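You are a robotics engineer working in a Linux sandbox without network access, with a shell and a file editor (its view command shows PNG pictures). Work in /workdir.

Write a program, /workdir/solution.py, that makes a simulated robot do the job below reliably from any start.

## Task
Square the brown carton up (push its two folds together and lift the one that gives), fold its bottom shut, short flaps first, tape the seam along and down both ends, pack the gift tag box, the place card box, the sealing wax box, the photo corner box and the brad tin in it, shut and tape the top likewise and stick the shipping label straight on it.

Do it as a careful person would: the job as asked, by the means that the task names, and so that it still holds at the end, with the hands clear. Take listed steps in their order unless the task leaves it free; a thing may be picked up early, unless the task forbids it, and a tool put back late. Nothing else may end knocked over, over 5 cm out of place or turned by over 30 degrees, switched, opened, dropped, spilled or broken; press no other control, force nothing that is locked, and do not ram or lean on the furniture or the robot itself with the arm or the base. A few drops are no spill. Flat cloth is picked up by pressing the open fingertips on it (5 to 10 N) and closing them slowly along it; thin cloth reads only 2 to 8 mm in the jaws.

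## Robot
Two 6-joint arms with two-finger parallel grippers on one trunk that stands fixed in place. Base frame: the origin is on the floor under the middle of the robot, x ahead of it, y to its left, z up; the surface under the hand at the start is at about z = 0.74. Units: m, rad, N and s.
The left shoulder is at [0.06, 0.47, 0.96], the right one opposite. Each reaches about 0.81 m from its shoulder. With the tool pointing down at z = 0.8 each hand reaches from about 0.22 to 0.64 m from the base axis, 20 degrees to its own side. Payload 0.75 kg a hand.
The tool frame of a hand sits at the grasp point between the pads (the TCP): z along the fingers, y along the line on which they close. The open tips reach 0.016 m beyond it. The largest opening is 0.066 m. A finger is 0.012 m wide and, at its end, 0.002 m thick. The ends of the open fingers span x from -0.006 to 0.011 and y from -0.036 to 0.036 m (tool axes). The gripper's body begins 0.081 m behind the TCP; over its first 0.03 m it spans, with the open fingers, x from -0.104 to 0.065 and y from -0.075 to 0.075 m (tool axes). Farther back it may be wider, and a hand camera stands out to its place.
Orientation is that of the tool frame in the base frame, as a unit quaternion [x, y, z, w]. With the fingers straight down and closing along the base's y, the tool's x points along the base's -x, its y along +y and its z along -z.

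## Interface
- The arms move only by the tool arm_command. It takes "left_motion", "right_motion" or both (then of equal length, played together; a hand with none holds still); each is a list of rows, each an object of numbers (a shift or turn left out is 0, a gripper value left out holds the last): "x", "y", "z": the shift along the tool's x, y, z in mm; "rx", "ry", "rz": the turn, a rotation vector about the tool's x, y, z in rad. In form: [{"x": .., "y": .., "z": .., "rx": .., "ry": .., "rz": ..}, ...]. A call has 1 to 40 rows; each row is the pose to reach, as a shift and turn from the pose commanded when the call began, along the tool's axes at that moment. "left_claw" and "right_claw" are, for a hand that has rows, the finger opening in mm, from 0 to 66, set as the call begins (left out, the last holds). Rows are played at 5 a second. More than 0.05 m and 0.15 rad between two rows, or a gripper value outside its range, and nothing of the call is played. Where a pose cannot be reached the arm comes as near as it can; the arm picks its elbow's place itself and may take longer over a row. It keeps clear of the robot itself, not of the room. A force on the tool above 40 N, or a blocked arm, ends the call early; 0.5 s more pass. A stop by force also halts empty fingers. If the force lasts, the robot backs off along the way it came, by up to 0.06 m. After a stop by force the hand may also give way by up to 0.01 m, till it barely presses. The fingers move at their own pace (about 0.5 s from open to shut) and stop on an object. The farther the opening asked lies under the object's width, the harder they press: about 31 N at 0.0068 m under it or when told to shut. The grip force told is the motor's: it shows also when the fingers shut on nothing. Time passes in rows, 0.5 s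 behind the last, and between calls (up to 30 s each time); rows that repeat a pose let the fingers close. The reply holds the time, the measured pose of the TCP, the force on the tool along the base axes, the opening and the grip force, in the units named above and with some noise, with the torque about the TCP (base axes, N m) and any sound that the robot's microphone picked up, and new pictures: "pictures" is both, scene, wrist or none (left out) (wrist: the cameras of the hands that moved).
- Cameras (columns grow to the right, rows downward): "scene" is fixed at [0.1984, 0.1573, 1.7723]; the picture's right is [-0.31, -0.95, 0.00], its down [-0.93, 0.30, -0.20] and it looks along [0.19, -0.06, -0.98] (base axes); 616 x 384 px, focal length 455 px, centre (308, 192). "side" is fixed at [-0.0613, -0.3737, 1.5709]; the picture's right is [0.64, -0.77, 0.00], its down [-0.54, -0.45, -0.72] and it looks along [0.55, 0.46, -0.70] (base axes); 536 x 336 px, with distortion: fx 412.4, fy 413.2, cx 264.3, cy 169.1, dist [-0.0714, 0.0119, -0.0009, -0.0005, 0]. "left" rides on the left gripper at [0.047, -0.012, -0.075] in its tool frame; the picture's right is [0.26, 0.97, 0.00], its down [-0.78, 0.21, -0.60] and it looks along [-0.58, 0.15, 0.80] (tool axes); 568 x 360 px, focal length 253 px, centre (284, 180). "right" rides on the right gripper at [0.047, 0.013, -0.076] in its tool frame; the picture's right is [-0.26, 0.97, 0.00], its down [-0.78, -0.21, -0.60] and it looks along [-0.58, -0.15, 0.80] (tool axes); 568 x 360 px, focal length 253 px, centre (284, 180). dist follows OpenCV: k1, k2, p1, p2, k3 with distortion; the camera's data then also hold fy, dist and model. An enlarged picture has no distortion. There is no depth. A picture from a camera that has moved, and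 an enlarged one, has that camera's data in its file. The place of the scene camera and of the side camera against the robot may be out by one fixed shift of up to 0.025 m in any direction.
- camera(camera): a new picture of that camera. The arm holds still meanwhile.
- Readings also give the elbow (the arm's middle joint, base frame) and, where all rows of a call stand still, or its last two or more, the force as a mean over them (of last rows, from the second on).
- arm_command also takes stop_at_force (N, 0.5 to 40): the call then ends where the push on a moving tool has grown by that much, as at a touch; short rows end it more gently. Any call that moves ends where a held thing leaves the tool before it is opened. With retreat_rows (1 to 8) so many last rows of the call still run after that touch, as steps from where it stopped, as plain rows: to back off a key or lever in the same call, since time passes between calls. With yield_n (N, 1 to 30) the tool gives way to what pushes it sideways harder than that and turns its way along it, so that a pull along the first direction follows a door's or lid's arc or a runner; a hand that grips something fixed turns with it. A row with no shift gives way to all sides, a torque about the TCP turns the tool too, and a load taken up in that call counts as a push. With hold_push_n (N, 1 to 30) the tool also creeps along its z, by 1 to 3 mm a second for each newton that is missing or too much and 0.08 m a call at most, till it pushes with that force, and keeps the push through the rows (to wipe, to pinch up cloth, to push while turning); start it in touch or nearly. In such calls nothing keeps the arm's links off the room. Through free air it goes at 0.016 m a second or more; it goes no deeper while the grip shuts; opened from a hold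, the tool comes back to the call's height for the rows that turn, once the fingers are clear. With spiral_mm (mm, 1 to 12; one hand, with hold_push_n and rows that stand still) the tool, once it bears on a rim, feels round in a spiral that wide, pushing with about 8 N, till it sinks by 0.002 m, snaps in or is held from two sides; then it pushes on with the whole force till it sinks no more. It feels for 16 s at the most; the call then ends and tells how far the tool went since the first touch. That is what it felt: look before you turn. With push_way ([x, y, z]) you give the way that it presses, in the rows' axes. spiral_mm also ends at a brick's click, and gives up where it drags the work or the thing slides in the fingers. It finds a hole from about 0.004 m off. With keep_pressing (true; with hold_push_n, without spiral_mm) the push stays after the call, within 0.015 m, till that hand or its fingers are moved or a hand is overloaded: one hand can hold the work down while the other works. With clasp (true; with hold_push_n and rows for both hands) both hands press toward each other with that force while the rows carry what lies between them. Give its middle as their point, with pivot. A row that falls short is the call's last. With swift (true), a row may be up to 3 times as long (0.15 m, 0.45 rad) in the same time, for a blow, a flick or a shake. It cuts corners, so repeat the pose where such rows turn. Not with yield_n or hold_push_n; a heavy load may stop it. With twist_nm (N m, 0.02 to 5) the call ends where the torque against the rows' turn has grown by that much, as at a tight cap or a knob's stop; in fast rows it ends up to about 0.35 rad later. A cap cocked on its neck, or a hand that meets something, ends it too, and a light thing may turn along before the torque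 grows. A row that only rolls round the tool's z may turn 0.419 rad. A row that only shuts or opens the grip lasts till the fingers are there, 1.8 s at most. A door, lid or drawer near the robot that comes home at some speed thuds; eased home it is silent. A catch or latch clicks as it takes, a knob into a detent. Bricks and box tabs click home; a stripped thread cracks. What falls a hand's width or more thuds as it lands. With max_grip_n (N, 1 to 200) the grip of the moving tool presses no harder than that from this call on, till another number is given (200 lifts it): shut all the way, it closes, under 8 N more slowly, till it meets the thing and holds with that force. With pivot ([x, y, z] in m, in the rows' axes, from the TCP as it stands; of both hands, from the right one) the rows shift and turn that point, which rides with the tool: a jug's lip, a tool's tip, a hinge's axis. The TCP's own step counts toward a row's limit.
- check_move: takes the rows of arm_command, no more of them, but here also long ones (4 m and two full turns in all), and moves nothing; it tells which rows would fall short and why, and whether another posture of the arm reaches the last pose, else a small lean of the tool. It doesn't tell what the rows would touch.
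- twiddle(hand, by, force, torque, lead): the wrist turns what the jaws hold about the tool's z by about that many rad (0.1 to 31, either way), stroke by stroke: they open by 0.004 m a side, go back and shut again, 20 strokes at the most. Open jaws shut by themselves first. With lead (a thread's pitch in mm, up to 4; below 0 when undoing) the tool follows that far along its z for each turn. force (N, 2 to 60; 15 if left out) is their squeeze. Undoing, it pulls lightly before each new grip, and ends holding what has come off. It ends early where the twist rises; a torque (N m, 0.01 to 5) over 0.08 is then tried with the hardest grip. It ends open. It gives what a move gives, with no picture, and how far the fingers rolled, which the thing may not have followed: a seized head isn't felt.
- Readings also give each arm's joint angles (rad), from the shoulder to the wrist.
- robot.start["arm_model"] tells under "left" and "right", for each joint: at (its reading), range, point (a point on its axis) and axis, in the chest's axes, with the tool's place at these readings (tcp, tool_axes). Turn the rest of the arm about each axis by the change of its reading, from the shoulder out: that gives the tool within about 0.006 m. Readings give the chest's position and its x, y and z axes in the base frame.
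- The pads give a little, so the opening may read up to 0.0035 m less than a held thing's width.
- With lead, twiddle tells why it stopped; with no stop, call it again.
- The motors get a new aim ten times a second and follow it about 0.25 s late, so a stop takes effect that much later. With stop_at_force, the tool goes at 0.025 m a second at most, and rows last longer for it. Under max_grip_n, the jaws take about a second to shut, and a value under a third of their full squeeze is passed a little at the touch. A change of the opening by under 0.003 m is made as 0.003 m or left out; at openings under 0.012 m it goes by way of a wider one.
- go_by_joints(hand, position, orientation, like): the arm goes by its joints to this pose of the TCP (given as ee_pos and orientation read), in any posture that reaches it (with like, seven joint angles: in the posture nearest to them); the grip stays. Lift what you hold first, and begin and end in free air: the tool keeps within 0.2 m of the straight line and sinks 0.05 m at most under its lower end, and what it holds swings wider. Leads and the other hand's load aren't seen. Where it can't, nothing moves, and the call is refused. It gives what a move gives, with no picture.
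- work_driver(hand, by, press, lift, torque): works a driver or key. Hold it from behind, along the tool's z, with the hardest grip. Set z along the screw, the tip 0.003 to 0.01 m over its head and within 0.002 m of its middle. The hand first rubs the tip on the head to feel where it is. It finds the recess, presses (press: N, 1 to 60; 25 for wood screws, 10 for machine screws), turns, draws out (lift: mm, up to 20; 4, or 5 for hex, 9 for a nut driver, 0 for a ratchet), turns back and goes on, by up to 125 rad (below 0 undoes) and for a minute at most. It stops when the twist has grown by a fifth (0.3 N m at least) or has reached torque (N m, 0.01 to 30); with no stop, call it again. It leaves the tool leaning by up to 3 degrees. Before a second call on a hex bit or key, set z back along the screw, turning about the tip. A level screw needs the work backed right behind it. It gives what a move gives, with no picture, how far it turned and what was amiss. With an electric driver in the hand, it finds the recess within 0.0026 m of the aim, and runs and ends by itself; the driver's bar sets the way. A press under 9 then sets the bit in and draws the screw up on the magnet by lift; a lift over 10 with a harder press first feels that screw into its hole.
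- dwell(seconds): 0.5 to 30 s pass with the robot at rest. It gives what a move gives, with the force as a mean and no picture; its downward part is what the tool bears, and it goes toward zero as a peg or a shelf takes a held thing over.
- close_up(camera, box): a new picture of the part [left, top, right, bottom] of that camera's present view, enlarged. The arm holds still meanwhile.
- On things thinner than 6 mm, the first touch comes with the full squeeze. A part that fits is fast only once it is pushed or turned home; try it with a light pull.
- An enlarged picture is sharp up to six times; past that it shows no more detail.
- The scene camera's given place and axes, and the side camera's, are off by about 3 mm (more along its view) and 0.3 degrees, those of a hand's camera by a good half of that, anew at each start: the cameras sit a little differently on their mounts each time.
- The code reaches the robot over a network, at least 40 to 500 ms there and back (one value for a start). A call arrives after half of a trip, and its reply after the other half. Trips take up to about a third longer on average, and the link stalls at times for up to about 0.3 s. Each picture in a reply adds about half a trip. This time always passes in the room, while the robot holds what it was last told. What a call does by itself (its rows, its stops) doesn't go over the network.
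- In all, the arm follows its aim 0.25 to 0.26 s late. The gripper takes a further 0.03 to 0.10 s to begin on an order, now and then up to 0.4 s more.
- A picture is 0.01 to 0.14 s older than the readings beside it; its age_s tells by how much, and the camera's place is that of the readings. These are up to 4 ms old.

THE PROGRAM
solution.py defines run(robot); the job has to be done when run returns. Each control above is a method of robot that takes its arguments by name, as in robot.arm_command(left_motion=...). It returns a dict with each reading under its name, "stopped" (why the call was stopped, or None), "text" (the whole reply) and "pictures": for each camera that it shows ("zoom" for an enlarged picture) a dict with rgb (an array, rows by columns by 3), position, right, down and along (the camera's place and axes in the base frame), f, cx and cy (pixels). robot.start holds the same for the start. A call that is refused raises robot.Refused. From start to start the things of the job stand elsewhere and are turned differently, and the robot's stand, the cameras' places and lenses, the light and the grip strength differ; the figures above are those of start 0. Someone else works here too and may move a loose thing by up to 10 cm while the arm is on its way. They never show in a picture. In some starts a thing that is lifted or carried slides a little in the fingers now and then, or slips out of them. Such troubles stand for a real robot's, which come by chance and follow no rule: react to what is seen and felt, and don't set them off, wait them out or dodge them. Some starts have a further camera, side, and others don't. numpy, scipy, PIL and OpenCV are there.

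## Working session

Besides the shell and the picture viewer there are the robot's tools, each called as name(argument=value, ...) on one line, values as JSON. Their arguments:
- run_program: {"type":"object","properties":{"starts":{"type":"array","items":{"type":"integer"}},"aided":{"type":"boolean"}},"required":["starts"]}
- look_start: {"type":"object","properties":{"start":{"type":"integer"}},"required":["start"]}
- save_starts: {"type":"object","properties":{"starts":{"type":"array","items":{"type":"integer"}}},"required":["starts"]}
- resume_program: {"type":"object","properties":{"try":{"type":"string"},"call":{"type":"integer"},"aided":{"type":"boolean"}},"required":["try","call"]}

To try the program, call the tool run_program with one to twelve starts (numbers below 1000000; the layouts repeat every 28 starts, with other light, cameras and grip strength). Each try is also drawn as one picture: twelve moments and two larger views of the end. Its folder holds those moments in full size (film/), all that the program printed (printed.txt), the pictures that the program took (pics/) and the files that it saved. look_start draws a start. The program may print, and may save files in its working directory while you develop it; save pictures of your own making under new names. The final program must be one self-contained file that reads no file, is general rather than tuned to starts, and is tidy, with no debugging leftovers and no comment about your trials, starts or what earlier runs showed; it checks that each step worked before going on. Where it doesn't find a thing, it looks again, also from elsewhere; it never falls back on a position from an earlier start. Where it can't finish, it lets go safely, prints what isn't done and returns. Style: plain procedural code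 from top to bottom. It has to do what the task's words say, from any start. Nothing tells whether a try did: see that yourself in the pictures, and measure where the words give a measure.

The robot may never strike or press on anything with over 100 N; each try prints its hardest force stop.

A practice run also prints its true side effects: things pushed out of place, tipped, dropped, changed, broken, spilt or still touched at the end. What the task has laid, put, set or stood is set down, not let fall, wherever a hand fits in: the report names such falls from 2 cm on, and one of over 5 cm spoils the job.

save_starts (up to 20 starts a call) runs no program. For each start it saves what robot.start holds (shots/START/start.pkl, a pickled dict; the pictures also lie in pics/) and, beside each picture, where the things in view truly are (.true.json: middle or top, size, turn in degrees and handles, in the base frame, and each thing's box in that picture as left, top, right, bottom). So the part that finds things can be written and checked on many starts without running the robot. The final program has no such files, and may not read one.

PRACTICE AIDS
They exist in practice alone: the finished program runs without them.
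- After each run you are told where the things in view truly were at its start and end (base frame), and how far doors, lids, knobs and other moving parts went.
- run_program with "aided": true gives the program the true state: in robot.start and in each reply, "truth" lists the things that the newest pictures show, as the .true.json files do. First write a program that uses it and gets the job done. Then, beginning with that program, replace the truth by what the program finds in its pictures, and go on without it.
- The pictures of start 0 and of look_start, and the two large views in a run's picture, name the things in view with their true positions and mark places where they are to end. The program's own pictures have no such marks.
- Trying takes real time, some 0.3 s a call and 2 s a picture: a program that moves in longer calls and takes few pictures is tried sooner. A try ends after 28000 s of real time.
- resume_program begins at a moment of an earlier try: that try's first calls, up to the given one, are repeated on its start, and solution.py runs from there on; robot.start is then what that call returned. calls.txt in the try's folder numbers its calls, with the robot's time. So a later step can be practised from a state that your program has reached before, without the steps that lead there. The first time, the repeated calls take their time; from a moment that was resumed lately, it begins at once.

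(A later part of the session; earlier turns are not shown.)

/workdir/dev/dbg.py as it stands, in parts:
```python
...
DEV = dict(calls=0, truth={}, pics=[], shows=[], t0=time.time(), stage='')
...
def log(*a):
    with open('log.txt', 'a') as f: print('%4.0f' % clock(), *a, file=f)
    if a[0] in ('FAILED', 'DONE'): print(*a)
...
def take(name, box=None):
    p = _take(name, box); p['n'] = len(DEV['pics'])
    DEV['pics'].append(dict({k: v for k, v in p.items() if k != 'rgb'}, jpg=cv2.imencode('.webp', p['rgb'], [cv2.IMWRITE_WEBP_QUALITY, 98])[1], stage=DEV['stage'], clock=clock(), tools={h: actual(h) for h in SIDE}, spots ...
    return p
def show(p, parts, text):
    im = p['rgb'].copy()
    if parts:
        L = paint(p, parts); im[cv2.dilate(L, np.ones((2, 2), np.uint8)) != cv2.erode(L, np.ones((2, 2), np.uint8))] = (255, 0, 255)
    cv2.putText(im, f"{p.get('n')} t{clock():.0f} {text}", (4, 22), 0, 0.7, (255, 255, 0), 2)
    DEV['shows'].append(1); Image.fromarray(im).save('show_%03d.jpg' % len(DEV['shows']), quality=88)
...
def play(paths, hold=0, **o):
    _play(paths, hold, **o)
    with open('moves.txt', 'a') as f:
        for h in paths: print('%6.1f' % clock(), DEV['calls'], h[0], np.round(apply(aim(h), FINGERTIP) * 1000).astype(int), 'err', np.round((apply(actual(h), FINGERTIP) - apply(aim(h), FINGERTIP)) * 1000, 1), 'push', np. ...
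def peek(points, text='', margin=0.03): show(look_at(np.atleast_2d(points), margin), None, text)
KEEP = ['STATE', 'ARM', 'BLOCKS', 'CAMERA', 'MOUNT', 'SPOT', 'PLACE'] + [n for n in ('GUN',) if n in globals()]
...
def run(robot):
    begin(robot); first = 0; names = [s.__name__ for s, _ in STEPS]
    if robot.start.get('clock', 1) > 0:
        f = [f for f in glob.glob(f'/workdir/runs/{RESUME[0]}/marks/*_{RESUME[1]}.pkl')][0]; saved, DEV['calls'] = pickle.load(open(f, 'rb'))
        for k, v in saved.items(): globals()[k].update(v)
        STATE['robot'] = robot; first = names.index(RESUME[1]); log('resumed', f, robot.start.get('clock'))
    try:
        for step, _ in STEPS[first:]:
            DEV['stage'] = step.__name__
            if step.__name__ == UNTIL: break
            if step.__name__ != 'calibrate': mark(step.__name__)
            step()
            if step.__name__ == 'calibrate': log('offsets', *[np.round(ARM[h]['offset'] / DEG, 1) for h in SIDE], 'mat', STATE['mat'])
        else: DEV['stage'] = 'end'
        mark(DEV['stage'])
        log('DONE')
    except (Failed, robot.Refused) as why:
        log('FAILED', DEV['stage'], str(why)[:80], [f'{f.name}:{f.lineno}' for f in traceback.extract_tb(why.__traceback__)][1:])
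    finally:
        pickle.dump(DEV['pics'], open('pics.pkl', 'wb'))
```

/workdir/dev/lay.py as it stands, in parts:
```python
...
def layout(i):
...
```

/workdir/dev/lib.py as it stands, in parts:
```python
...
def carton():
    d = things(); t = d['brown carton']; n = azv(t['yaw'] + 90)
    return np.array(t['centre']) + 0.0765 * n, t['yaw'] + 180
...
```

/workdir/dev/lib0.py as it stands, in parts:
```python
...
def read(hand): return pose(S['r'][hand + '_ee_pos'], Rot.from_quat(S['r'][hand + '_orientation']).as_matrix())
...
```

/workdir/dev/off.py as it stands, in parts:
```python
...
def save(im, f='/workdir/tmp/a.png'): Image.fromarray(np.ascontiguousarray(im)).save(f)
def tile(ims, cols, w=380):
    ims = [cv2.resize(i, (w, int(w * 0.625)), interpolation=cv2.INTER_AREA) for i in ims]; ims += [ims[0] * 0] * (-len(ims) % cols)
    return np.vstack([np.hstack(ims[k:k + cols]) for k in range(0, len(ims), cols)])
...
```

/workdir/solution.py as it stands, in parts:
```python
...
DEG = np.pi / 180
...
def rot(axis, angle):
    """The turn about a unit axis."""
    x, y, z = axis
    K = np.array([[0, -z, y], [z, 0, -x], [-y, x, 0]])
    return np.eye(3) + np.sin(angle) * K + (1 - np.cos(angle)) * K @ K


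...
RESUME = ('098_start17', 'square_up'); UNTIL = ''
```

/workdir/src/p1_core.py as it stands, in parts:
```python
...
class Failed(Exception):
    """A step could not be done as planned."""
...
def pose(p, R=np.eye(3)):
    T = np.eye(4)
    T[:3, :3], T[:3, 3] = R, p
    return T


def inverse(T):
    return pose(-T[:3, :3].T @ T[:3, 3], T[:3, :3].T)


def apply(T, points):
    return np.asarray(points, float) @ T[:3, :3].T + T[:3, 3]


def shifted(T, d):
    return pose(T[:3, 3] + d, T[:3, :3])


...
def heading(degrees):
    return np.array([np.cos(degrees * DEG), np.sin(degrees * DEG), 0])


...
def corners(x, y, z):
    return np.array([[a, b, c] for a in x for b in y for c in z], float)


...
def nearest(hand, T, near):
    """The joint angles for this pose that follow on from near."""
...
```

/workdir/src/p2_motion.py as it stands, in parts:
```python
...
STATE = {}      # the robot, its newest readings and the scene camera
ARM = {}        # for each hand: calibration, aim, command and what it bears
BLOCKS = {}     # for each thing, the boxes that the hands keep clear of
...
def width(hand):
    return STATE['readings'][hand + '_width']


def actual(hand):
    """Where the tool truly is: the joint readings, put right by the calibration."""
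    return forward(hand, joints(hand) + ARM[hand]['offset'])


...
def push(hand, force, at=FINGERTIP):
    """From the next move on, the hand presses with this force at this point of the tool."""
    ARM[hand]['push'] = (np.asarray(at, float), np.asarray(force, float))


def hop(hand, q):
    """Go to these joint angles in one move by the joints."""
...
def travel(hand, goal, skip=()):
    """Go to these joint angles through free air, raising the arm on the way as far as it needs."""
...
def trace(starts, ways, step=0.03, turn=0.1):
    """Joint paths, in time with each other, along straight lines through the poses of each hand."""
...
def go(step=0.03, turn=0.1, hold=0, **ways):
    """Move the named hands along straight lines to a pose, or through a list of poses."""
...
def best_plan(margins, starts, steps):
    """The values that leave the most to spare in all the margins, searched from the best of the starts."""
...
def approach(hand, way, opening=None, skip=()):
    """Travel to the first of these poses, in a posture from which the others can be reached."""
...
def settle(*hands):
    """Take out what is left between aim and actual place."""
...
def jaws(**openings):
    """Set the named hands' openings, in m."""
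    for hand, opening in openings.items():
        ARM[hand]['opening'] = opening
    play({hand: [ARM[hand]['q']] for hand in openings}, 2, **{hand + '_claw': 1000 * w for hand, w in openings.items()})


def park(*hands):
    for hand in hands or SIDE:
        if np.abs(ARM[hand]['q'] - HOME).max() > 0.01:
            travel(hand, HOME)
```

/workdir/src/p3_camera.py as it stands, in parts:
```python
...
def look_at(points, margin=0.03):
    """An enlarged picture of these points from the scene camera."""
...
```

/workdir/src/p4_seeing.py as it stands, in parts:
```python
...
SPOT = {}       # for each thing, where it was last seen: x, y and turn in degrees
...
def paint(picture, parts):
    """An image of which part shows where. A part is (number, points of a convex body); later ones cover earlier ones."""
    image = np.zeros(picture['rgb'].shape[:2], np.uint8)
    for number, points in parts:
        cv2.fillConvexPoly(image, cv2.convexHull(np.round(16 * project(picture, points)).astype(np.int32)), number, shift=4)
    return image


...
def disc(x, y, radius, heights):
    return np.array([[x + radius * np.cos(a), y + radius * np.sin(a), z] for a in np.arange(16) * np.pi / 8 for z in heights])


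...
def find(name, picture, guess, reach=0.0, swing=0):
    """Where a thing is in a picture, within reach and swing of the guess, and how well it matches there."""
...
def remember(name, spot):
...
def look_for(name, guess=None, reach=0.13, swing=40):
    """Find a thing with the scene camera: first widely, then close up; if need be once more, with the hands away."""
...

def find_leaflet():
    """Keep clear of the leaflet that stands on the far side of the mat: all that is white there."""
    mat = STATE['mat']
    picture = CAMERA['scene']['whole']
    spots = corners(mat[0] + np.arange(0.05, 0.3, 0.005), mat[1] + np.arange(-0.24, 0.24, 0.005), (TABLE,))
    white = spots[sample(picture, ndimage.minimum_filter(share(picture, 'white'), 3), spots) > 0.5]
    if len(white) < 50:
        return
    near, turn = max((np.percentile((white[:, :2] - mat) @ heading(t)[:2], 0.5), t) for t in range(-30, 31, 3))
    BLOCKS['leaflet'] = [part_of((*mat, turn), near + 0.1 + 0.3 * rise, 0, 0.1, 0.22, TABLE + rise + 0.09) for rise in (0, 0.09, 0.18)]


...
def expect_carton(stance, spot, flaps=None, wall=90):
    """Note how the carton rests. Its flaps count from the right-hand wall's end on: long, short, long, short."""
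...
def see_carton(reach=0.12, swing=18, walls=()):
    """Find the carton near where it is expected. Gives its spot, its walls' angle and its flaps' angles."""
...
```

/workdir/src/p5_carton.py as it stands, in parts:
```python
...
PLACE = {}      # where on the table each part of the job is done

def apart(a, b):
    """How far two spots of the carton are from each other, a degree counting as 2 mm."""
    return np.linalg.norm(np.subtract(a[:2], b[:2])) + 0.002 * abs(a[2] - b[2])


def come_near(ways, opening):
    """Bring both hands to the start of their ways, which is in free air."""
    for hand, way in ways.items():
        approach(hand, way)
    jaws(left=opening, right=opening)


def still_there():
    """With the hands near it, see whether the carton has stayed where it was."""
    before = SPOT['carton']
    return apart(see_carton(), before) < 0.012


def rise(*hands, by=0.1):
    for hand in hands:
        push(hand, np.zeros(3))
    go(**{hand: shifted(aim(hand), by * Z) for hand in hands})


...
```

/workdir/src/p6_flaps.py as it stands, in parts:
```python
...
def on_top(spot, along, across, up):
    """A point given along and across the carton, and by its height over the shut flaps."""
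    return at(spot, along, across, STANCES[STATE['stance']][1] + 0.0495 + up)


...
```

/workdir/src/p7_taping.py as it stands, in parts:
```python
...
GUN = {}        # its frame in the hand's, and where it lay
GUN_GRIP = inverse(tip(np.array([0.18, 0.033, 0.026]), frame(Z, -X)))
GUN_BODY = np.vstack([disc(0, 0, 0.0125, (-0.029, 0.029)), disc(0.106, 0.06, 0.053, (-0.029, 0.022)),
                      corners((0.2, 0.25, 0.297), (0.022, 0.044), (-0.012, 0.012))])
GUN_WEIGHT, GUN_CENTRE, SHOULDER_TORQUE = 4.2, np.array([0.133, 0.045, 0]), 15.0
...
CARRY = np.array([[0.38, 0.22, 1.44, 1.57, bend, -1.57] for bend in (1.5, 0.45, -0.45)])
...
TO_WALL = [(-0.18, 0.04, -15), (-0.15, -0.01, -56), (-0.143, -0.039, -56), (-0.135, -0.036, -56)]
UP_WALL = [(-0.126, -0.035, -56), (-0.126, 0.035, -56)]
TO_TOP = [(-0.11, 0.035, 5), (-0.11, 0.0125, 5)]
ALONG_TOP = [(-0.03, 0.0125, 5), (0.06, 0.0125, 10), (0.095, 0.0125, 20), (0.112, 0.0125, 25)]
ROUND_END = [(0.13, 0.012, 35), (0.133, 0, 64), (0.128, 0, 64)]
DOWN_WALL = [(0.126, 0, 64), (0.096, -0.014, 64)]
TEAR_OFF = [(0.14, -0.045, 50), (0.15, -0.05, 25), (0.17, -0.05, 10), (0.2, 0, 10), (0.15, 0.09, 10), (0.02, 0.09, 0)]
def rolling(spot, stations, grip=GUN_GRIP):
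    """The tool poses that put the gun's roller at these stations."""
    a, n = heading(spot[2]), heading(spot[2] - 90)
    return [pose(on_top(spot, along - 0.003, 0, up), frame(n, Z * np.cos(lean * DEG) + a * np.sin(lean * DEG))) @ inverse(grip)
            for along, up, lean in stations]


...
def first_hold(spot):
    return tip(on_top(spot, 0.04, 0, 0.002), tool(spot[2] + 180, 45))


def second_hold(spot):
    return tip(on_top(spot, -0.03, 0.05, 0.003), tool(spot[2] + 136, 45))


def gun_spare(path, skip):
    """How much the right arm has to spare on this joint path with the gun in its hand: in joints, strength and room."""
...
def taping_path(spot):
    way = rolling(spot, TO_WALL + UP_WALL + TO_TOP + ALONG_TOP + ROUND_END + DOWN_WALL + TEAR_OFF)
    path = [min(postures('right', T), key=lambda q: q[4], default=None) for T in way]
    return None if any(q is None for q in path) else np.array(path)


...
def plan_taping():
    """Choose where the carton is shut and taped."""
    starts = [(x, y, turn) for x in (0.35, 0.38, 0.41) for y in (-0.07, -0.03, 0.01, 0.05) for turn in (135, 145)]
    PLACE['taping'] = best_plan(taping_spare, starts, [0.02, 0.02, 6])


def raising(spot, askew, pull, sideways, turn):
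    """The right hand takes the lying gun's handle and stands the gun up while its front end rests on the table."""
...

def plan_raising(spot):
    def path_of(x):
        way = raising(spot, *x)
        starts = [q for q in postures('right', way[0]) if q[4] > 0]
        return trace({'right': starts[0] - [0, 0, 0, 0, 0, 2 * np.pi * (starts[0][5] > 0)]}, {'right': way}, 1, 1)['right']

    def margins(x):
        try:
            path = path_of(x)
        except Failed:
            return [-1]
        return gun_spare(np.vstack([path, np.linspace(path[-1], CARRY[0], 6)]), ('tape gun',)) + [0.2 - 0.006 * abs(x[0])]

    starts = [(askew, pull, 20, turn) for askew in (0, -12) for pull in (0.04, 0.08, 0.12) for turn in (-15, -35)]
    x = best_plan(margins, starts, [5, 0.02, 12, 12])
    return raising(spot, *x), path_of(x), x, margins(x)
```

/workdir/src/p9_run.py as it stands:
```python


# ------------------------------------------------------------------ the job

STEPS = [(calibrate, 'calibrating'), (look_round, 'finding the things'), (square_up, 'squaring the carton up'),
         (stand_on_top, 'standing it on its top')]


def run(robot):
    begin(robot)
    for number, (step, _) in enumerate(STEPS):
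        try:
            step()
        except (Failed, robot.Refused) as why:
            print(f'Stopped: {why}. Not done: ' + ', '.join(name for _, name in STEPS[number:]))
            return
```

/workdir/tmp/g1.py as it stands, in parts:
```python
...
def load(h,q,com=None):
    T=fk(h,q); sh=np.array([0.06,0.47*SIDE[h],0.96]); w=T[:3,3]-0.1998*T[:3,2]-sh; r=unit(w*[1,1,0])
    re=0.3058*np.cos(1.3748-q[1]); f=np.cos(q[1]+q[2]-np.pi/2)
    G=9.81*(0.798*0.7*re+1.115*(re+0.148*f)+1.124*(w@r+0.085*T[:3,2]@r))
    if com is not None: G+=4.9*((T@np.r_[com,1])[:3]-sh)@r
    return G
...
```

```bash
cd /workdir; python3 - <<'EOF'
p='/workdir/src/p7_taping.py'; s=open(p).read()
i=s.index('def plan_raising')
s=s[:i]+'''def plan_raising(spot):
    """The right arm's joint path from over the lying gun to where the gun hangs from the hand."""
    def path_of(x, step=1.0):
        way = raising(spot, *x)
        start = nearest('right', way[0], np.array([0.4, 0.4, 1.8, 0, 1, -2.7]))
        return [start] + [trace({'right': nearest('right', a, start)}, {'right': [b]}, step, 1)['right'] for a, b in zip(way, way[1:])]

    def margins(x):
        try:
            path = np.vstack(path_of(x))
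        except Failed:
            return [-1]
        path = np.vstack([path, np.linspace(path[-1], CARRY[0], 6)])
        return gun_spare(path, ('tape gun',)) + [0.2 - 0.006 * abs(x[0]), 0.4 - 2 * x[1]]

    starts = [(askew, pull, 20, turn) for askew in (0, -12) for pull in (0.04, 0.08, 0.12) for turn in (-15, -35)]
    return path_of(best_plan(margins, starts, [5, 0.02, 12, 12]), 0.015)


def bear(weight):
    """The right arm takes over so much of the gun's weight."""
    ARM['right']['load'] = (apply(GUN_GRIP, GUN_CENTRE) * (weight == GUN_WEIGHT), -weight * Z)
    ARM['right']['held'] = apply(GUN_GRIP, GUN_BODY) if weight else np.zeros((0, 3))


def see_grip():
    take('right')


def pick_gun():
    for _ in range(5):
        look_for('tape gun')
        over, down, *up, away = plan_raising(SPOT['tape gun'])
        travel('right', over)
        jaws(right=0.05)
        if still_in_view('tape gun', 'right'):
            play({'right': down})
            settle('right')
            jaws(right=0)
            if 0.018 < width('right') < 0.027:
                break
            jaws(right=0.05)
            play({'right': np.vstack([down[::-1], over])})
        park('right')
    else:
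        raise Failed('the tape gun could not be picked up')
    GUN.update(grip=GUN_GRIP, place=SPOT['tape gun'])
    see_grip()
    del BLOCKS['tape gun']
    bear(3)
    play({'right': np.vstack(up)})
    bear(GUN_WEIGHT)
    play({'right': away})
    for q in CARRY:
        hop('right', q)
    see_grip()


def put_gun_back():
    over, down, *up, away = plan_raising(GUN['place'])
    travel('right', CARRY[2])
    for q in CARRY[1], CARRY[0], away[-1]:
        hop('right', q)
    play({'right': away[::-1]})
    bear(3)
    play({'right': np.vstack([down[-1], *up])[::-1]})
    bear(0)
    jaws(right=0.05)
    play({'right': np.vstack([down[::-1], over])})
    remember('tape gun', GUN['place'])
    park('right')


# ------------------------------------------------------------------ taping

def press(hand, T, force):
    """Come down on the carton at this pose and stay there, pressing."""
    go(0.015, **{hand: shifted(T, 0.018 * Z)})
    push(hand, -Z)
    go(0.01, **{hand: T})
    push(hand, -force * Z)
    go(hold=2, **{hand: T})


def roll(stations, step, force=(0, 0, 0)):
    """Take the gun's roller through these stations, pressing with this force."""
    push('right', force, GUN['grip'][:3, 3])
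    go(step, right=rolling(SPOT['carton'], stations, GUN['grip']))


def run_tape():
    """One strip: up the far end, along the seam and down the near end, while the left hand holds the carton."""
    for _ in range(3):
        approach('left', [shifted(first_hold(SPOT['carton']), up * Z) for up in (0.1, 0)], 0.066)
        if still_there():
            break
    spot, a = SPOT['carton'], heading(SPOT['carton'][2])
    press('left', first_hold(spot), 10)
    expect_carton(STATE['stance'], spot, [90] * 4)
    travel('right', taping_path(spot)[0])
    roll(TO_WALL[:2], 0.03)
    see_grip()
    roll(TO_WALL[2:], 0.008)
    for force in (3, 4, 5):
        roll(UP_WALL[:1], 0.004, force * a)
    see_grip()
    roll(UP_WALL[1:], 0.005, 4.5 * a)
    roll(TO_TOP[:1], 0.01)
    see_grip()
    roll(TO_TOP[1:], 0.005)
    roll(ALONG_TOP[:1], 0.008, -6 * Z)
    see_grip()
    rise('left', by=0.03)
    go(left=shifted(first_hold(spot), 0.08 * (a + Z) + 0.1 * heading(spot[2] - 90)))
    roll(ALONG_TOP[1:2], 0.008, -6 * Z)
    see_grip()
    roll(ALONG_TOP[2:3], 0.008, -5 * Z)
    hold = second_hold(spot)
    approach('left', [shifted(hold, 0.05 * Z + 0.04 * heading(spot[2] - 90)), hold], 0)
    press('left', hold, 12)
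    roll(ALONG_TOP[3:], 0.004, -5 * Z)
    roll(ROUND_END, 0.005)
    see_grip()
    roll(np.linspace(*DOWN_WALL, 9), 0.01, -3 * a)
    see_grip()
    roll(TEAR_OFF[:1], 0.006)
    roll(TEAR_OFF[1:], 0.012)
    see_grip()
    travel('right', CARRY[2])
    rise('left', by=0.06)
    park('left')


def tape_seam():
    pick_gun()
    run_tape()
    see_carton()
    put_gun_back()
'''
open(p,'w').write(s)
p='/workdir/src/p4_seeing.py'; s=open(p).read()
s=s.replace('''def find_leaflet''','''def apart(a, b):
    """How far two spots are from each other, a degree counting as 2 mm."""
    return np.linalg.norm(np.subtract(a[:2], b[:2])) + 0.002 * abs(a[2] - b[2])


def still_in_view(name, hand):
    """From over a thing, see with the hand's camera whether it has stayed where it was."""
    spot, match = find(name, take(hand), SPOT[name])
    return match > 0.3 and apart(spot, SPOT[name]) < 0.016


def find_leaflet''')
open(p,'w').write(s)
p='/workdir/src/p5_carton.py'; s=open(p).read()
i=s.index('def apart'); j=s.index('def come_near'); s=s[:i]+s[j:]
open(p,'w').write(s)
p='/workdir/src/p9_run.py'; s=open(p).read()
s=s.replace("(stand_on_top, 'standing it on its top')]","(stand_on_top, 'standing it on its top'), (fold_shut, 'folding its bottom shut'), (tape_seam, 'taping its bottom')]")
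open(p,'w').write(s)
p='/workdir/dev/dbg.py'; s=open(p).read()
s=s.replace("def peek(",'''def true_gun():
    t = DEV['truth'].get('blue tape gun')
    if not t or t['when'] < DEV['calls'] - 3: return None
    T = inverse(actual('right')); return [np.round(apply(T, p) * 1000, 1) for p in (t['centre'], t['handles'][0])]
def see_grip():
    p = take('right'); show(p, [(1, apply(actual('right') @ GUN['grip'], GUN_BODY[-12:]))], 'grip')
    W = actual('right') @ GUN['grip']; s = look_at(apply(W, GUN_BODY), 0.03); show(s, [(1, apply(W, GUN_BODY[-12:])), (2, apply(W, GUN_BODY[32:64])), (3, apply(W, GUN_BODY[:32]))], 'gun')
    l = take('left'); show(l, [(2, apply(W, GUN_BODY[32:64])), (3, apply(W, GUN_BODY[:32]))], 'left')
    DEV['pics'][-3]['truth'] = true_gun(); DEV['pics'][-3]['width'] = width('right')
    c = SPOT['carton']; log('grip', p['n'], true_gun(), 'w%.1f' % (width('right') * 1000), 'roller', np.round(apply(inverse(pose(on_top(c, 0, 0, 0), rot(Z, c[2] * DEG))), W[:3, 3]) * 1000))
def peek(''')
s=s.replace("first = names.index(RESUME[1]);","first = names.index(RESUME[1]) if RESUME[1] != 'end' else int(saved['STATE'].get('next', 4));")
s=s.replace("        else: DEV['stage'] = 'end'\n","        else: DEV['stage'] = 'end'; STATE['next'] = len(STEPS)\n")
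open(p,'w').write(s)
EOF
./mk 099_start17 end; python3 - <<'EOF'
exec(open('/workdir/dev/lay.py').read())
layout(17); STATE['stance']='inverted'; plan_taping(); print(PLACE); P=plan_raising(SPOT['tape gun']); print([len(np.atleast_2d(p)) for p in P]); print(np.round(np.vstack(P)[::5],2))
EOF
```

```text
 188 MARK end call 121 real 101
{'taping': array([  0.3936,  -0.0314, 137.43  ])}
[1, 6, 2, 2, 2, 2, 2, 1, 1, 1, 1, 1, 1, 1, 1, 5]
[[ 0.42  0.55  1.54  0.    1.06 -2.75]
 [ 0.42  0.67  1.57  0.    0.9  -2.75]
 [ 0.37  0.7   1.44  0.13  1.14 -2.85]
 [ 0.31  0.74  1.26  0.26  1.45 -2.86]
 [ 0.2   0.83  1.04  0.56  1.85 -2.72]
 [ 0.09  0.8   1.15  0.92  1.92 -2.56]]
```

resume_program(try="099_start17", call=121, aided=true)

```text
start 17: the program ran to its end; ended at 401 s after 141 calls; force stops 0; side effects: none; picture: runs/100_start17/film.png
truly, at the start (base frame, m): gift tag box middle [0.566, 0.382, 0.759], turned -91.0 degrees; brown carton inside top [0.451, 0.074, 0.818], turned -121.0 degrees; place card box middle [0.569, 0.292, 0.76], turned -85.0 degrees; sealing wax box middle [0.431, 0.377, 0.757], turned -85.0 degrees; photo corner box middle [0.459, 0.288, 0.758], turned -91.0 degrees; brad tin middle [0.379, 0.285, 0.756], turned -88.0 degrees; shipping label middle [0.474, -0.436, 0.815], turned -90.0 degrees; brown carton back bottom flap middle [0.336, -0.032, 0.751], turned to 0.0 degrees (shut 90.0, open 0.0); brown carton back wall middle [0.41, -0.077, 0.751], turned to 178.0 degrees (shut 90.0, open 0.0); brown carton back top flap middle [0.484, -0.121, 0.751], turned to 0.0 degrees (shut 90.0, open 0.0); brown carton front bottom flap middle [0.413, 0.096, 0.742], turned to 0.0 degrees (shut 90.0, open 0.0);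 brown carton left bottom flap middle [0.434, 0.124, 0.748], turned to 0.0 degrees (shut 90.0, open 0.0); brown carton left wall middle [0.505, 0.082, 0.748], turned to 2.0 degrees (shut 90.0, open 0.0); brown carton front top flap middle [0.561, 0.007, 0.742], turned to 0.0 degrees (shut 90.0, open 0.0); blue tape gun middle [0.52, -0.252, 0.769], turned 15.0 degrees; order tray middle [0.482, 0.334, 0.745], turned -88.0 degrees
truly, at the end (base frame, m): brown carton middle [0.288, 0.115, 0.864], turned -1.0 degrees; gift tag box middle [0.577, 0.397, 0.759], turned -97.0 degrees; brown carton inside top [0.289, 0.192, 0.906], turned -1.0 degrees; place card box middle [0.57, 0.307, 0.76], turned -91.0 degrees; sealing wax box middle [0.442, 0.407, 0.757], turned -91.0 degrees; photo corner box middle [0.46, 0.315, 0.758], turned -97.0 degrees; brad tin middle [0.381, 0.321, 0.756], turned -94.0 degrees; shipping label middle [0.474, -0.436, 0.815], turned -90.0 degrees; label feeder middle [0.5, -0.436, 0.777], turned -90.0 degrees
truly, parts that move: brown carton back bottom flap turns from 90 (shut) to 0 (open) degrees: 0 at the start, -1.5 to 90.4 on the way, 52.9 at the end; brown carton back wall turns from 90 (shut) to 0 (open) degrees: 178 at the start, 54.8 to 178 on the way, 91 at the end; brown carton back top flap turns from 90 (shut) to 0 (open) degrees: 0 at the start, 0 to 1.5 on the way, 1.5 at the end; brown carton front bottom flap turns from 90 (shut) to 0 (open) degrees: 0 at the start, -1.4 to 90.4 on the way, 53 at the end; brown carton left bottom flap turns from 90 (shut) to 0 (open) degrees: 0 at the start, 0 to 159.3 on the way, 94.2 at the end; brown carton left wall turns from 90 (shut) to 0 (open) degrees: 2 at the start, 2 to 125.2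 on the way, 87.9 at the end; brown carton front top flap turns from 90 (shut) to 0 (open) degrees: 0 at the start, 0 to 1.5 on the way, 0.3 at the end; brown carton left top flap turns from 90 (shut) to 0 (open) degrees: 0 at the start, 0 to 0 on the way, -0 at the end
DONE
```

```bash
cd /workdir; r=$(ls runs | tail -1); echo $r; cat runs/$r/log.txt | cut -c1-170; ./sh $r 0 12 4 380
```

```text
100_start17
 188 resumed /workdir/runs/099_start17/marks/00188.0_end.pkl 188.0
 188 MARK fold_shut call 121 real 63
 198 carton 0 inverted [393   1] 89.8 [ 90   3   0 -20   0] m0.54 d [1 0] {'lw': 89}
 215 carton 1 inverted [403 -35] 137.4 [82  2  0 -2 -1] m0.71 d [ 5 -4] 
 223 carton 2 inverted [402 -35] 137.4 [82  2  0 -1 -2] m0.72 d [0 0] {'lw': 82}
 233 STOP arm_command stopped in row 2 (left hand): the held thing left the tool; the commanded p l [339  55 883] F[-2  2  0] r [504 -82 884] F[3 2 2]
 235 STOP arm_command stopped in row 1 (right hand): the held thing left the tool; the commanded  l [336  53 883] F[1 2 0] r [505 -80 885] F[3 3 1]
 238 STOP arm_command stopped in row 2 (right hand): the held thing left the tool; the commanded  l [337  53 884] F[ 1 -2  1] r [506 -81 885] F[2 3 2]
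 251 carton 3 inverted [400 -35] 132.9 [90  2 99 -4 88] m0.78 d [-3  0] 
 258 carton 4 inverted [400 -35] 133.4 [ 88   3 100  -4  87] m0.79 d [0 0] {'lb': 95, 'rb': 94, 'lw': 90}
 273 carton 5 inverted [397 -31] 132.6 [86 63 89 56 87] m0.82 d [-3  4] 
 273 MARK tape_seam call 169 real 104
 273 tape gun scene 6 [ 552 -233] 16.0 m0.94
 273 tape gun scene 7 [ 552 -233] 15.8 m0.97
 282 tape gun right 8 [ 552 -236] 14.8 m0.93
 288 grip 9 [array([ 39.4, -26. ,  -9.7]), array([-48.9,   9.7, -10.1])] w24.8 roller [-385.  -18. -144.]
 300 grip 12 [array([ 45. , -15.8,   0.8]), array([-47. ,   1.6, -16.6])] w22.0 roller [-347.   14.   85.]
 306 carton 15 inverted [398 -32] 132.6 [88 59 96 69 86] m0.78 d [ 1 -1] {'fb': 45, 'lb': 94, 'bb': 45, 'rb': 94, 'lw': 87}
 317 grip 16 [array([ 46.4, -16.3,   1.1]), array([-45.9,   0.3, -16. ])] w22.0 roller [-153.    6.  -34.]
 322 grip 19 [array([ 45. , -21.8,  -0.2]), array([-45.5,   6. , -14. ])] w23.2 roller [-123.    6.  -53.]
 330 grip 22 [array([ 46.8, -17.6,   1.8]), array([-44.4,   2.9, -16.1])] w22.3 roller [-115.    5.   15.]
 335 grip 25 [array([ 42.4, -34.7,   1. ]), array([-36.6,  16.1, -15.5])] w28.8 roller [-59.  13. -26.]
 336 heard: rip
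 341 grip 28 [array([ 55.2, -17.1,  18.1]), array([-25.3,   2.1, -28.3])] w21.7 roller [ 54.  15. -29.]
 346 heard: snap
 360 grip 31 [array([ 71.8, -15.6, -18.9]), array([-21. ,   1.6, -22.3])] w17.7 roller [121.   4. -12.]
 363 grip 34 [array([ 72.2, -15.1, -18.7]), array([-21.8,   0.9, -22.5])] w17.7 roller [ 82.   3. -30.]
 373 grip 37 [array([ 72. , -15. , -22.9]), array([-22.1,   1.6, -20.3])] w17.7 roller [19.  2. 74.]
 379 carton 40 inverted [284 199] 120.6 [80 90 90 90 90] m0.53 d [-114  231] 
 379 carton 41 inverted [271 191] 135.6 [77 90 91 90 83] m0.59 d [-13  -8] 
 401 MARK end call 262 real 183
 401 DONE
12
```

```bash
cd /workdir; ./sh 100 9 40 6 265
```

```text
31
```

View /workdir/tmp/a.png

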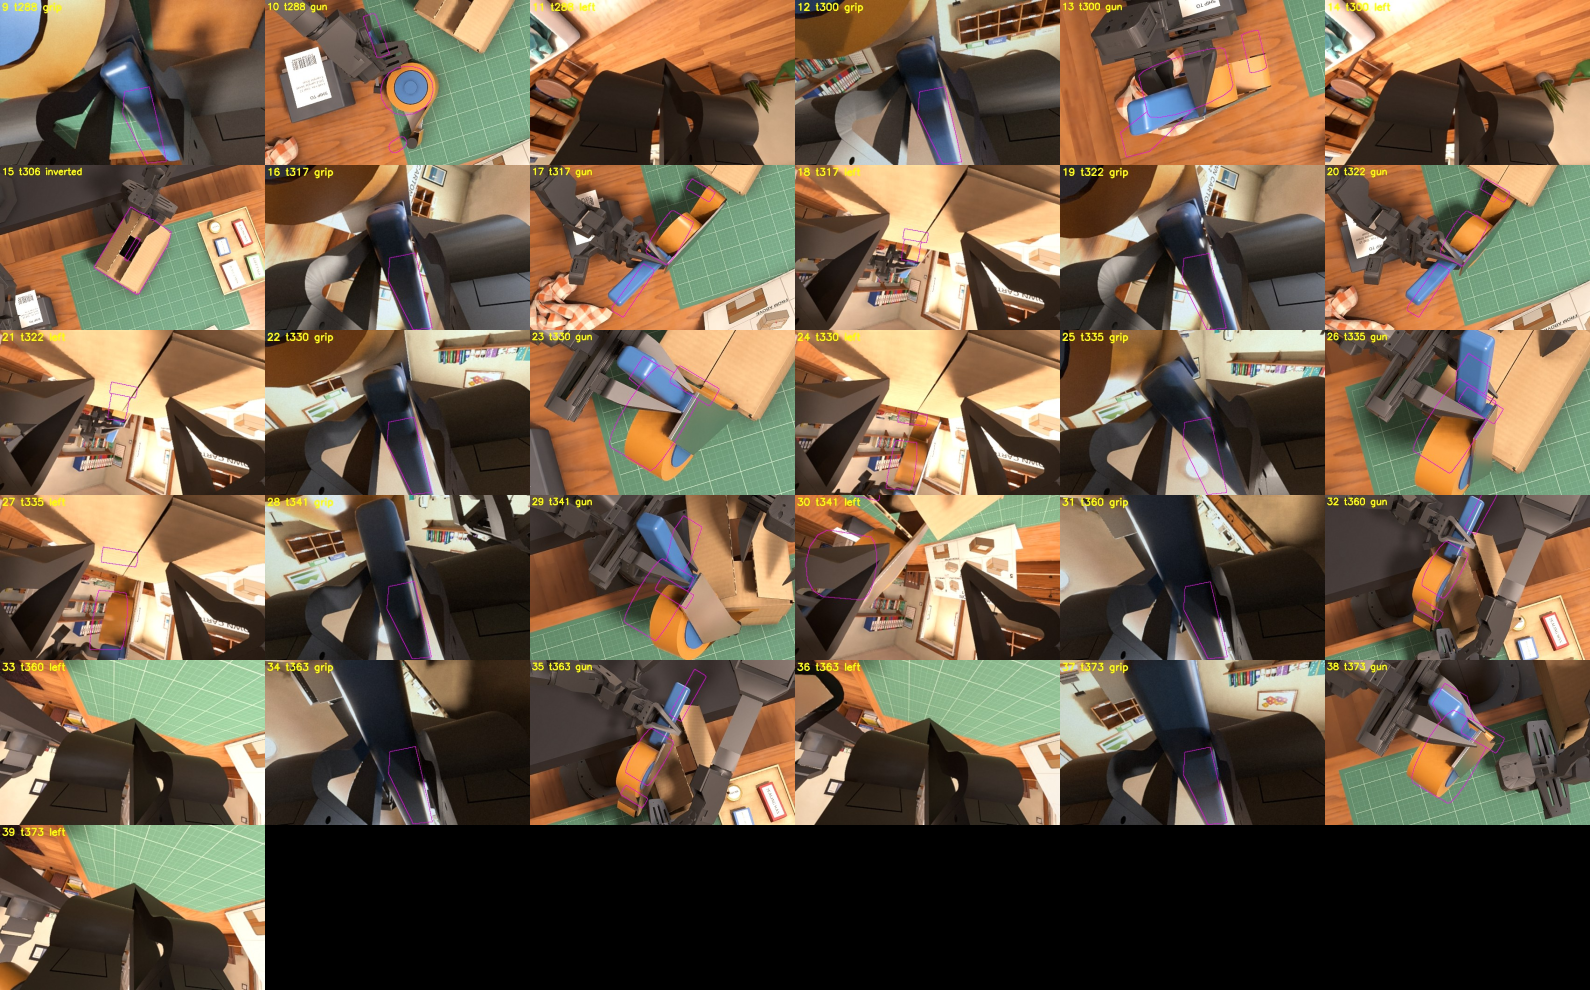

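```bash
cd /workdir; awk '$1>305 && $1<365' runs/100_start17/moves.txt | sed 's/  */ /g' | cut -c1-120
```

```text
 305.8 194 l [ 370 -1 1016] err [ 0.6 -1.3 2. ] push [0. 0. 0.] F [-2. 4. 1.] w66.0
 308.0 196 l [371 -3 934] err [ 0.1 -1.9 7.6] push [0. 0. 0.] F [ 1. -2. 9.] w66.0
 308.9 197 l [371 -3 916] err [-0.7 -2.5 10. ] push [-0. -0. -1.] F [ 1. -3. 12.] w66.0
 310.2 198 l [371 -3 916] err [-1.2 -1.1 3.2] push [ -0. -0. -10.] F [ 1. -1. 25.] w66.0
 316.8 201 r [ 635 -250 977] err [ -2.5 -0.4 -22.8] push [0. 0. 0.] F [-10. -1. 1.] w22.0
 319.0 205 r [ 624 -239 951] err [ -3. 0.8 -18.3] push [0. 0. 0.] F [ 13. 2. -14.] w22.0
 320.2 206 r [ 618 -233 952] err [ -1.7 -0.9 -17.2] push [-2. 2. 0.] F [ 15. -0. -12.] w22.3
 320.9 207 r [ 618 -233 952] err [ -4.1 2.6 -16.1] push [-3. 3. 0.] F [ 14. -2. -12.] w22.9
 321.7 208 r [ 618 -233 952] err [ -5.5 5.1 -16.8] push [-3. 4. 0.] F [ 15. -1. -11.] w23.2
 325.4 212 r [ 618 -233 1022] err [ -6.9 8.9 -22.2] push [-3. 3. 0.] F [ 1. -2. -13.] w23.6
 330.0 213 r [ 505 -110 1131] err [ 4.1 -1.3 -21.1] push [0. 0. 0.] F [ 2. -1. -11.] w22.3
 332.0 217 r [ 505 -110 1108] err [ 3.5 -1.9 -18.1] push [0. 0. 0.] F [ 4. -2. 3.] w22.3
 334.8 218 r [ 451 -51 1108] err [ 13. -10.2 -40.8] push [-0. -0. -6.] F [ -3. -12. -1.] w28.8
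 336.3 222 l [371 -3 946] err [-1.6 -2.8 2.1] push [0. 0. 0.] F [ 1. 0. -7.] w66.0
 337.9 223 l [390 124 996] err [-0.9 0.9 -2.2] push [0. 0. 0.] F [ 7. -9. -2.] w66.0
 341.3 224 r [ 380 27 1109] err [ 3.9 -2.4 -44.5] push [-0. -0. -6.] F [ -3. -12. -3.] w21.7
 344.0 228 r [ 334 76 1106] err [ 4.7 -1.5 -40.2] push [-0. -0. -5.] F [ -2. -13. -4.] w21.7
 347.1 230 l [485 7 967] err [ 0.9 -0.6 -0.2] push [0. 0. 0.] F [-7. 4. 0.] w0.0
 348.4 231 l [455 -20 935] err [15.3 10.5 0.5] push [0. 0. 0.] F [18. -3. 9.] w0.0
 349.4 232 l [455 -20 917] err [15.4 10.5 10.9] push [-0. -0. -1.] F [12. 3. 14.] w0.0
 350.8 233 l [455 -20 917] err [ 9.5 19.8 -32.8] push [ -0. -0. -12.] F [15. -1. 16.] w0.0
 353.3 234 r [ 312 100 1103] err [ 24.7 -12.6 -47.1] push [-0. -0. -5.] F [ 3. -22. -8.] w24.5
 360.3 235 r [ 233 186 1022] err [ 5.6 -4.3 -10. ] push [0. 0. 0.] F [ 1. 16. -7.] w17.7
 363.1 239 r [ 254 162 1008] err [ 12.5 -6.4 -15.1] push [ 2. -2. -0.] F [ 2. 18. -9.] w17.7
 364.7 243 r [ 245 172 1009] err [ 7. -3.8 -10.3] push [0. 0. 0.] F [ -1. -18. 1.] w17.7
```

```bash
cd /workdir; sed -i 's/(weight == GUN_WEIGHT), -weight \* Z)/(weight == GUN_WEIGHT), weight * Z)/' src/p7_taping.py
python3 - <<'EOF'
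p='/workdir/dev/dbg.py'; s=open(p).read()
i=s.index('def true_gun'); j=s.index('def peek(')
s=s[:i]+'''def true_gun():
    t = DEV['truth'].get('blue tape gun')
    if not t or t['when'] < DEV['calls'] - 3: return None
    T = inverse(actual('right')); c, h = [apply(T, p) for p in (t['centre'], t['handles'][0])]
    f = lambda x: np.r_[apply(gripped(x), [0.1405, 0.0505, 0]) - c, apply(gripped(x), [0.235, 0.033, 0]) - h]
    from scipy.optimize import least_squares
    return least_squares(f, np.zeros(4)).x
def gripped(x):
    return pose([x[2] / 1000, 0, x[3] / 1000], rot(Z, x[1] * DEG) @ rot(Y, -x[0] * DEG)) @ GUN_GRIP
def see_grip(free=True):
    p = take('right'); s = look_at(apply(actual('right') @ GUN['grip'], GUN_BODY), 0.03); x = true_gun()
    W = actual('right') @ gripped(x)
    if free: GUN['grip'] = gripped(x)
    show(s, [(1, apply(W, GUN_BODY[-12:])), (2, apply(W, GUN_BODY[32:64])), (3, apply(W, GUN_BODY[:32]))], 'gun')
    DEV['pics'][-2].update(truth=x, width=width('right'))
    c = SPOT['carton']; log('grip', p['n'], np.round(x, 1), 'w%.1f' % (width('right') * 1000), 'roller', np.round(apply(inverse(pose(on_top(c, 0, 0, 0), rot(Z, c[2] * DEG))), W[:3, 3]) * 1000))
'''+s[j:]
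open(p,'w').write(s)
p='/workdir/src/p7_taping.py'; s=open(p).read()
s=s.replace("def see_grip():","def see_grip(free=True):")
s=s.replace("place=SPOT['tape gun'])\n    see_grip()","place=SPOT['tape gun'])\n    see_grip(False)")
s=s.replace("force * a)\n    see_grip()","force * a)\n    see_grip(False)").replace("-6 * Z)\n    see_grip()","-6 * Z)\n    see_grip(False)").replace("-3 * a)\n    see_grip()","-3 * a)\n    see_grip(False)")
open(p,'w').write(s)
EOF
./mk 100_start17 tape_seam
```

```text
 273 MARK tape_seam call 169 real 104
```

resume_program(try="100_start17", call=169, aided=true)

```text
start 17: the program ran to its end; ended at 398 s after 82 calls; force stops 0; side effects: none; picture: runs/101_start17/film.png
truly, at the start (base frame, m): gift tag box middle [0.566, 0.382, 0.759], turned -91.0 degrees; brown carton inside top [0.451, 0.074, 0.818], turned -121.0 degrees; place card box middle [0.569, 0.292, 0.76], turned -85.0 degrees; sealing wax box middle [0.431, 0.377, 0.757], turned -85.0 degrees; photo corner box middle [0.459, 0.288, 0.758], turned -91.0 degrees; brad tin middle [0.379, 0.285, 0.756], turned -88.0 degrees; shipping label middle [0.474, -0.436, 0.815], turned -90.0 degrees; brown carton back bottom flap middle [0.336, -0.032, 0.751], turned to 0.0 degrees (shut 90.0, open 0.0); brown carton back wall middle [0.41, -0.077, 0.751], turned to 178.0 degrees (shut 90.0, open 0.0); brown carton back top flap middle [0.484, -0.121, 0.751], turned to 0.0 degrees (shut 90.0, open 0.0); brown carton front bottom flap middle [0.413, 0.096, 0.742], turned to 0.0 degrees (shut 90.0, open 0.0); brown carton left bottom flap middle [0.434, 0.124, 0.748], turned to 0.0 degrees (shut 90.0, open 0.0); brown carton left wall middle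 [0.505, 0.082, 0.748], turned to 2.0 degrees (shut 90.0, open 0.0); brown carton front top flap middle [0.561, 0.007, 0.742], turned to 0.0 degrees (shut 90.0, open 0.0); blue tape gun middle [0.52, -0.252, 0.769], turned 15.0 degrees; order tray middle [0.482, 0.334, 0.745], turned -88.0 degrees
truly, at the end (base frame, m): brown carton middle [0.339, -0.078, 0.864], turned -47.0 degrees; gift tag box middle [0.566, 0.382, 0.759], turned -91.0 degrees; brown carton inside top [0.395, -0.026, 0.906], turned -47.0 degrees; place card box middle [0.569, 0.292, 0.76], turned -85.0 degrees; sealing wax box middle [0.431, 0.377, 0.757], turned -85.0 degrees; photo corner box middle [0.459, 0.288, 0.758], turned -91.0 degrees; brad tin middle [0.379, 0.285, 0.756], turned -88.0 degrees; shipping label middle [0.474, -0.436, 0.815], turned -90.0 degrees; label feeder middle [0.5, -0.436, 0.777], turned -90.0 degrees
truly, parts that move: brown carton back bottom flap turns from 90 (shut) to 0 (open) degrees: 0 at the start, -1.5 to 90.4 on the way, 90.4 at the end; brown carton back wall turns from 90 (shut) to 0 (open) degrees: 178 at the start, 87.4 to 178 on the way, 92.5 at the end; brown carton back top flap turns from 90 (shut) to 0 (open) degrees: 0 at the start, -0.1 to 1.5 on the way, 0.5 at the end; brown carton front bottom flap turns from 90 (shut) to 0 (open) degrees: 0 at the start, -1.4 to 90.4 on the way, 90.3 at the end; brown carton left bottom flap turns from 90 (shut) to 0 (open) degrees: 0 at the start, 0 to 159.3 on the way, 94.4 at the end; brown carton left wall turns from 90 (shut) to 0 (open) degrees: 2 at the start, 2 to 92.6 on the way, 87.5 at the end; brown carton front top flap turns from 90 (shut) to 0 (open) degrees: 0 at the start, 0 to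 1.6 on the way, 1.6 at the end; brown carton right bottom flap turns from 90 (shut) to 0 (open) degrees: 0.1 at the start, 0.1 to 162.2 on the way, 94.5 at the end
DONE
```

```bash
cd /workdir; r=$(ls runs | tail -1); echo $r; cat runs/$r/log.txt | cut -c1-170 | sed 's/  */ /g'; ./sh $r 3 0 5 318; awk '$1>303 && $3=="r"' runs/$r/moves.txt | sed 's/  */ /g' | cut -c1-120
```

```text
101_start17
 273 resumed /workdir/runs/100_start17/marks/00272.7_tape_seam.pkl 272.8
 273 MARK tape_seam call 169 real 34
 273 tape gun scene 0 [ 552 -233] 16.0 m0.94
 273 tape gun scene 1 [ 552 -233] 15.8 m0.97
 281 tape gun right 2 [ 552 -235] 14.8 m0.91
 287 grip 3 [ 0.1 -10.1 4.2 -0.1] w24.2 roller [-366. -42. -144.]
 299 grip 5 [10.5 0.1 5.3 2.8] w22.0 roller [-378. -11. 106.]
 305 carton 7 inverted [398 -32] 132.6 [88 59 96 69 86] m0.78 d [ 1 -1] {'rb': 94, 'fb': 45, 'bb': 45, 'lb': 94, 'lw': 87}
 316 grip 8 [10.5 0.1 4.3 3.3] w22.0 roller [-155. -1. -5.]
 319 heard: rip
 321 heard: rip
 321 grip 10 [10.1 -2.7 4.3 3. ] w22.3 roller [-127. 1. -41.]
 329 grip 12 [14.6 -0.1 5.5 4.2] w22.0 roller [-113. -17. 40.]
 333 heard: rip, rip
 333 grip 14 [13.7 -0.1 5.3 3.4] w22.0 roller [-39. 3. 12.]
 340 heard: rip, rip, rip
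 340 grip 16 [13.5 -0.4 6. 3.9] w22.0 roller [49. 4. 12.]
 342 heard: rip
 352 heard: rip
 359 grip 18 [14.7 0.2 4.1 2.6] w22.0 roller [127. 1. 1.]
 362 grip 20 [11.6 5.7 3.3 2.6] w22.9 roller [121. 4. 5.]
 371 heard: snap
 371 grip 22 [11.4 0.8 3.1 4.1] w22.0 roller [19. 7. 96.]
 377 carton 24 inverted [395 -31] 132.6 [87 91 85 90 90] m0.80 d [-3 1] {'rb': 94}
 398 MARK end call 251 real 119
 398 DONE
12
 315.9 199 r [ 635 -253 978] err [ 0.1 -0.5 7.1] push [0. 0. 0.] F [-13. -1. -0.] w22.0
 318.0 202 r [ 623 -242 952] err [0.7 0.7 5.1] push [0. 0. 0.] F [ 14. 1. -12.] w22.0
 319.1 203 r [ 617 -236 953] err [-1.3 2.9 2.4] push [-2. 2. 0.] F [ 15. -0. -11.] w22.0
 319.9 204 r [ 617 -236 953] err [-1.8 2.8 2.8] push [-3. 3. 0.] F [ 15. -2. -11.] w22.0
 320.6 205 r [ 617 -236 953] err [-3. 5.4 2.6] push [-3. 4. 0.] F [ 15. -2. -10.] w22.3
 324.3 208 r [ 617 -236 1023] err [-7.8 16.2 2.8] push [-3. 3. 0.] F [ -1. -1. -12.] w22.9
 329.1 209 r [ 503 -112 1133] err [0.8 0.9 6.3] push [0. 0. 0.] F [ 4. -3. -10.] w22.0
 330.9 212 r [ 503 -112 1111] err [-0. -0. 7.6] push [0. 0. 0.] F [-0. -1. -2.] w22.0
 333.4 213 r [ 449 -53 1111] err [ 2.5 -1.4 -0.9] push [-0. -0. -6.] F [-3. -9. 5.] w22.0
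 339.8 218 r [ 377 25 1111] err [ 2.6 -2.8 -0. ] push [-0. -0. -6.] F [ -2. -11. 5.] w22.0
 342.4 221 r [ 331 74 1109] err [ 2.2 -1.3 -1.2] push [-0. -0. -5.] F [ -0. -13. 3.] w22.0
 351.6 227 r [ 309 98 1105] err [ 2.3 -0.5 -2.8] push [-0. -0. -5.] F [ -2. -13. 1.] w22.0
 358.9 228 r [ 229 185 1023] err [ 0.2 -1. 1.3] push [0. 0. 0.] F [-2. 24. -6.] w22.0
 361.5 231 r [ 253 161 1008] err [-17.5 7. 33.7] push [ 2. -2. -0.] F [-9. 25. 4.] w22.9
 362.9 234 r [ 244 171 1010] err [-0.6 -1.4 24.9] push [0. 0. 0.] F [ -0. -13. -6.] w22.0
 370.9 235 r [ 427 -27 1184] err [-1. -0.2 5. ] push [0. 0. 0.] F [ 7. 14. -1.] w22.0
 387.1 246 r [ 444 -278 930] err [ 1.5 -0.5 0.7] push [0. 0. 0.] F [4. 0. 0.] w22.0
 391.5 247 r [ 488 -279 742] err [-0.2 0.3 2.8] push [0. 0. 0.] F [8. 4. 4.] w22.0
 392.7 248 r [ 488 -279 742] err [-0.5 0.1 1.4] push [0. 0. 0.] F [9. 4. 5.] w49.6
 394.7 249 r [ 488 -279 822] err [-2.3 -1.6 -5. ] push [0. 0. 0.] F [-2. -1. -6.] w49.9
```

View /workdir/tmp/a.png

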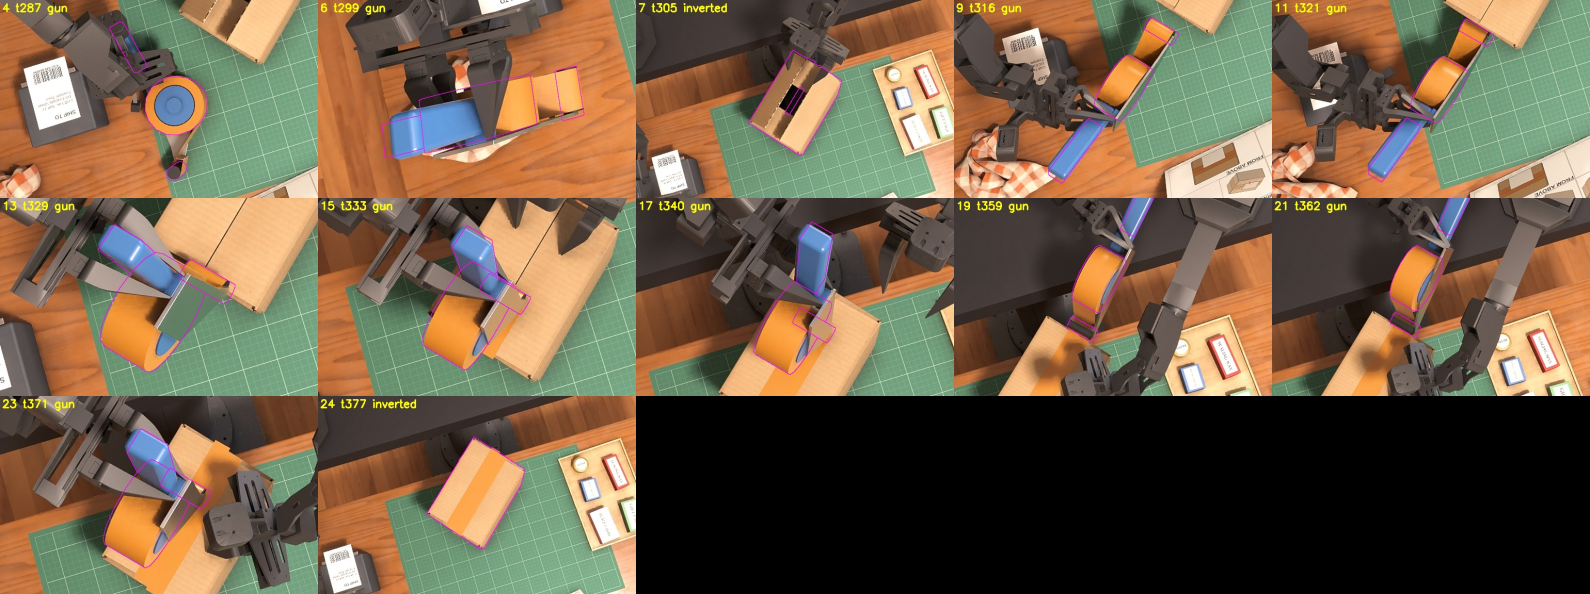

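```bash
cd /workdir; cat >> dev/off.py <<'EOF'
def restore(run, stage=None):
    f = sorted(glob.glob(f'/workdir/runs/{run}/marks/*{stage or ""}.pkl'))[-1]
    for k, v in pickle.load(open(f, 'rb'))[0].items(): globals()[k].update(v)
    P = pickle.load(open(f'/workdir/runs/{run}/pics.pkl', 'rb'))
    for p in P: p['rgb'] = cv2.imdecode(p['jpg'], 1)
    return P
def outline(p, parts, im=None, c=(255, 0, 255)):
    im = p['rgb'].copy() if im is None else im; L = paint(p, parts); im[cv2.dilate(L, np.ones((2, 2), np.uint8)) != cv2.erode(L, np.ones((2, 2), np.uint8))] = c; return im
EOF
cat > tmp/g2.py <<'EOF'
exec(open('/workdir/dev/off.py').read())
P=restore('101_start17')
def gripped(x): return pose([x[2] / 1000, 0, x[3] / 1000], rot(Z, x[1] * DEG) @ rot(Y, -x[0] * DEG)) @ GUN_GRIP
def parts(W): return [(2,apply(W,disc(0.106,0.06,0.053,(-0.024,0.024)))),(3,apply(W,disc(0.106,0.06,0.038,(-0.024,)))),(4,apply(W,disc(0,0,0.0125,(-0.025,0.025)))),(1,apply(W,corners((0.175,0.295),(0.022,0.044),(-0.014,0.014))))]
ims=[]
for k in (5,8,18):
    for p in P[k:k+2]:
        W=p['tools']['right']@gripped(P[k]['truth']); im=(255*(p['rgb']/255.)**0.6).astype(np.uint8); ims.append(outline(p,parts(W),im))
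save(tile(ims[::2]+ims[1::2],3,530))
EOF
python3 tmp/g2.py
```

```text
(no output)
```

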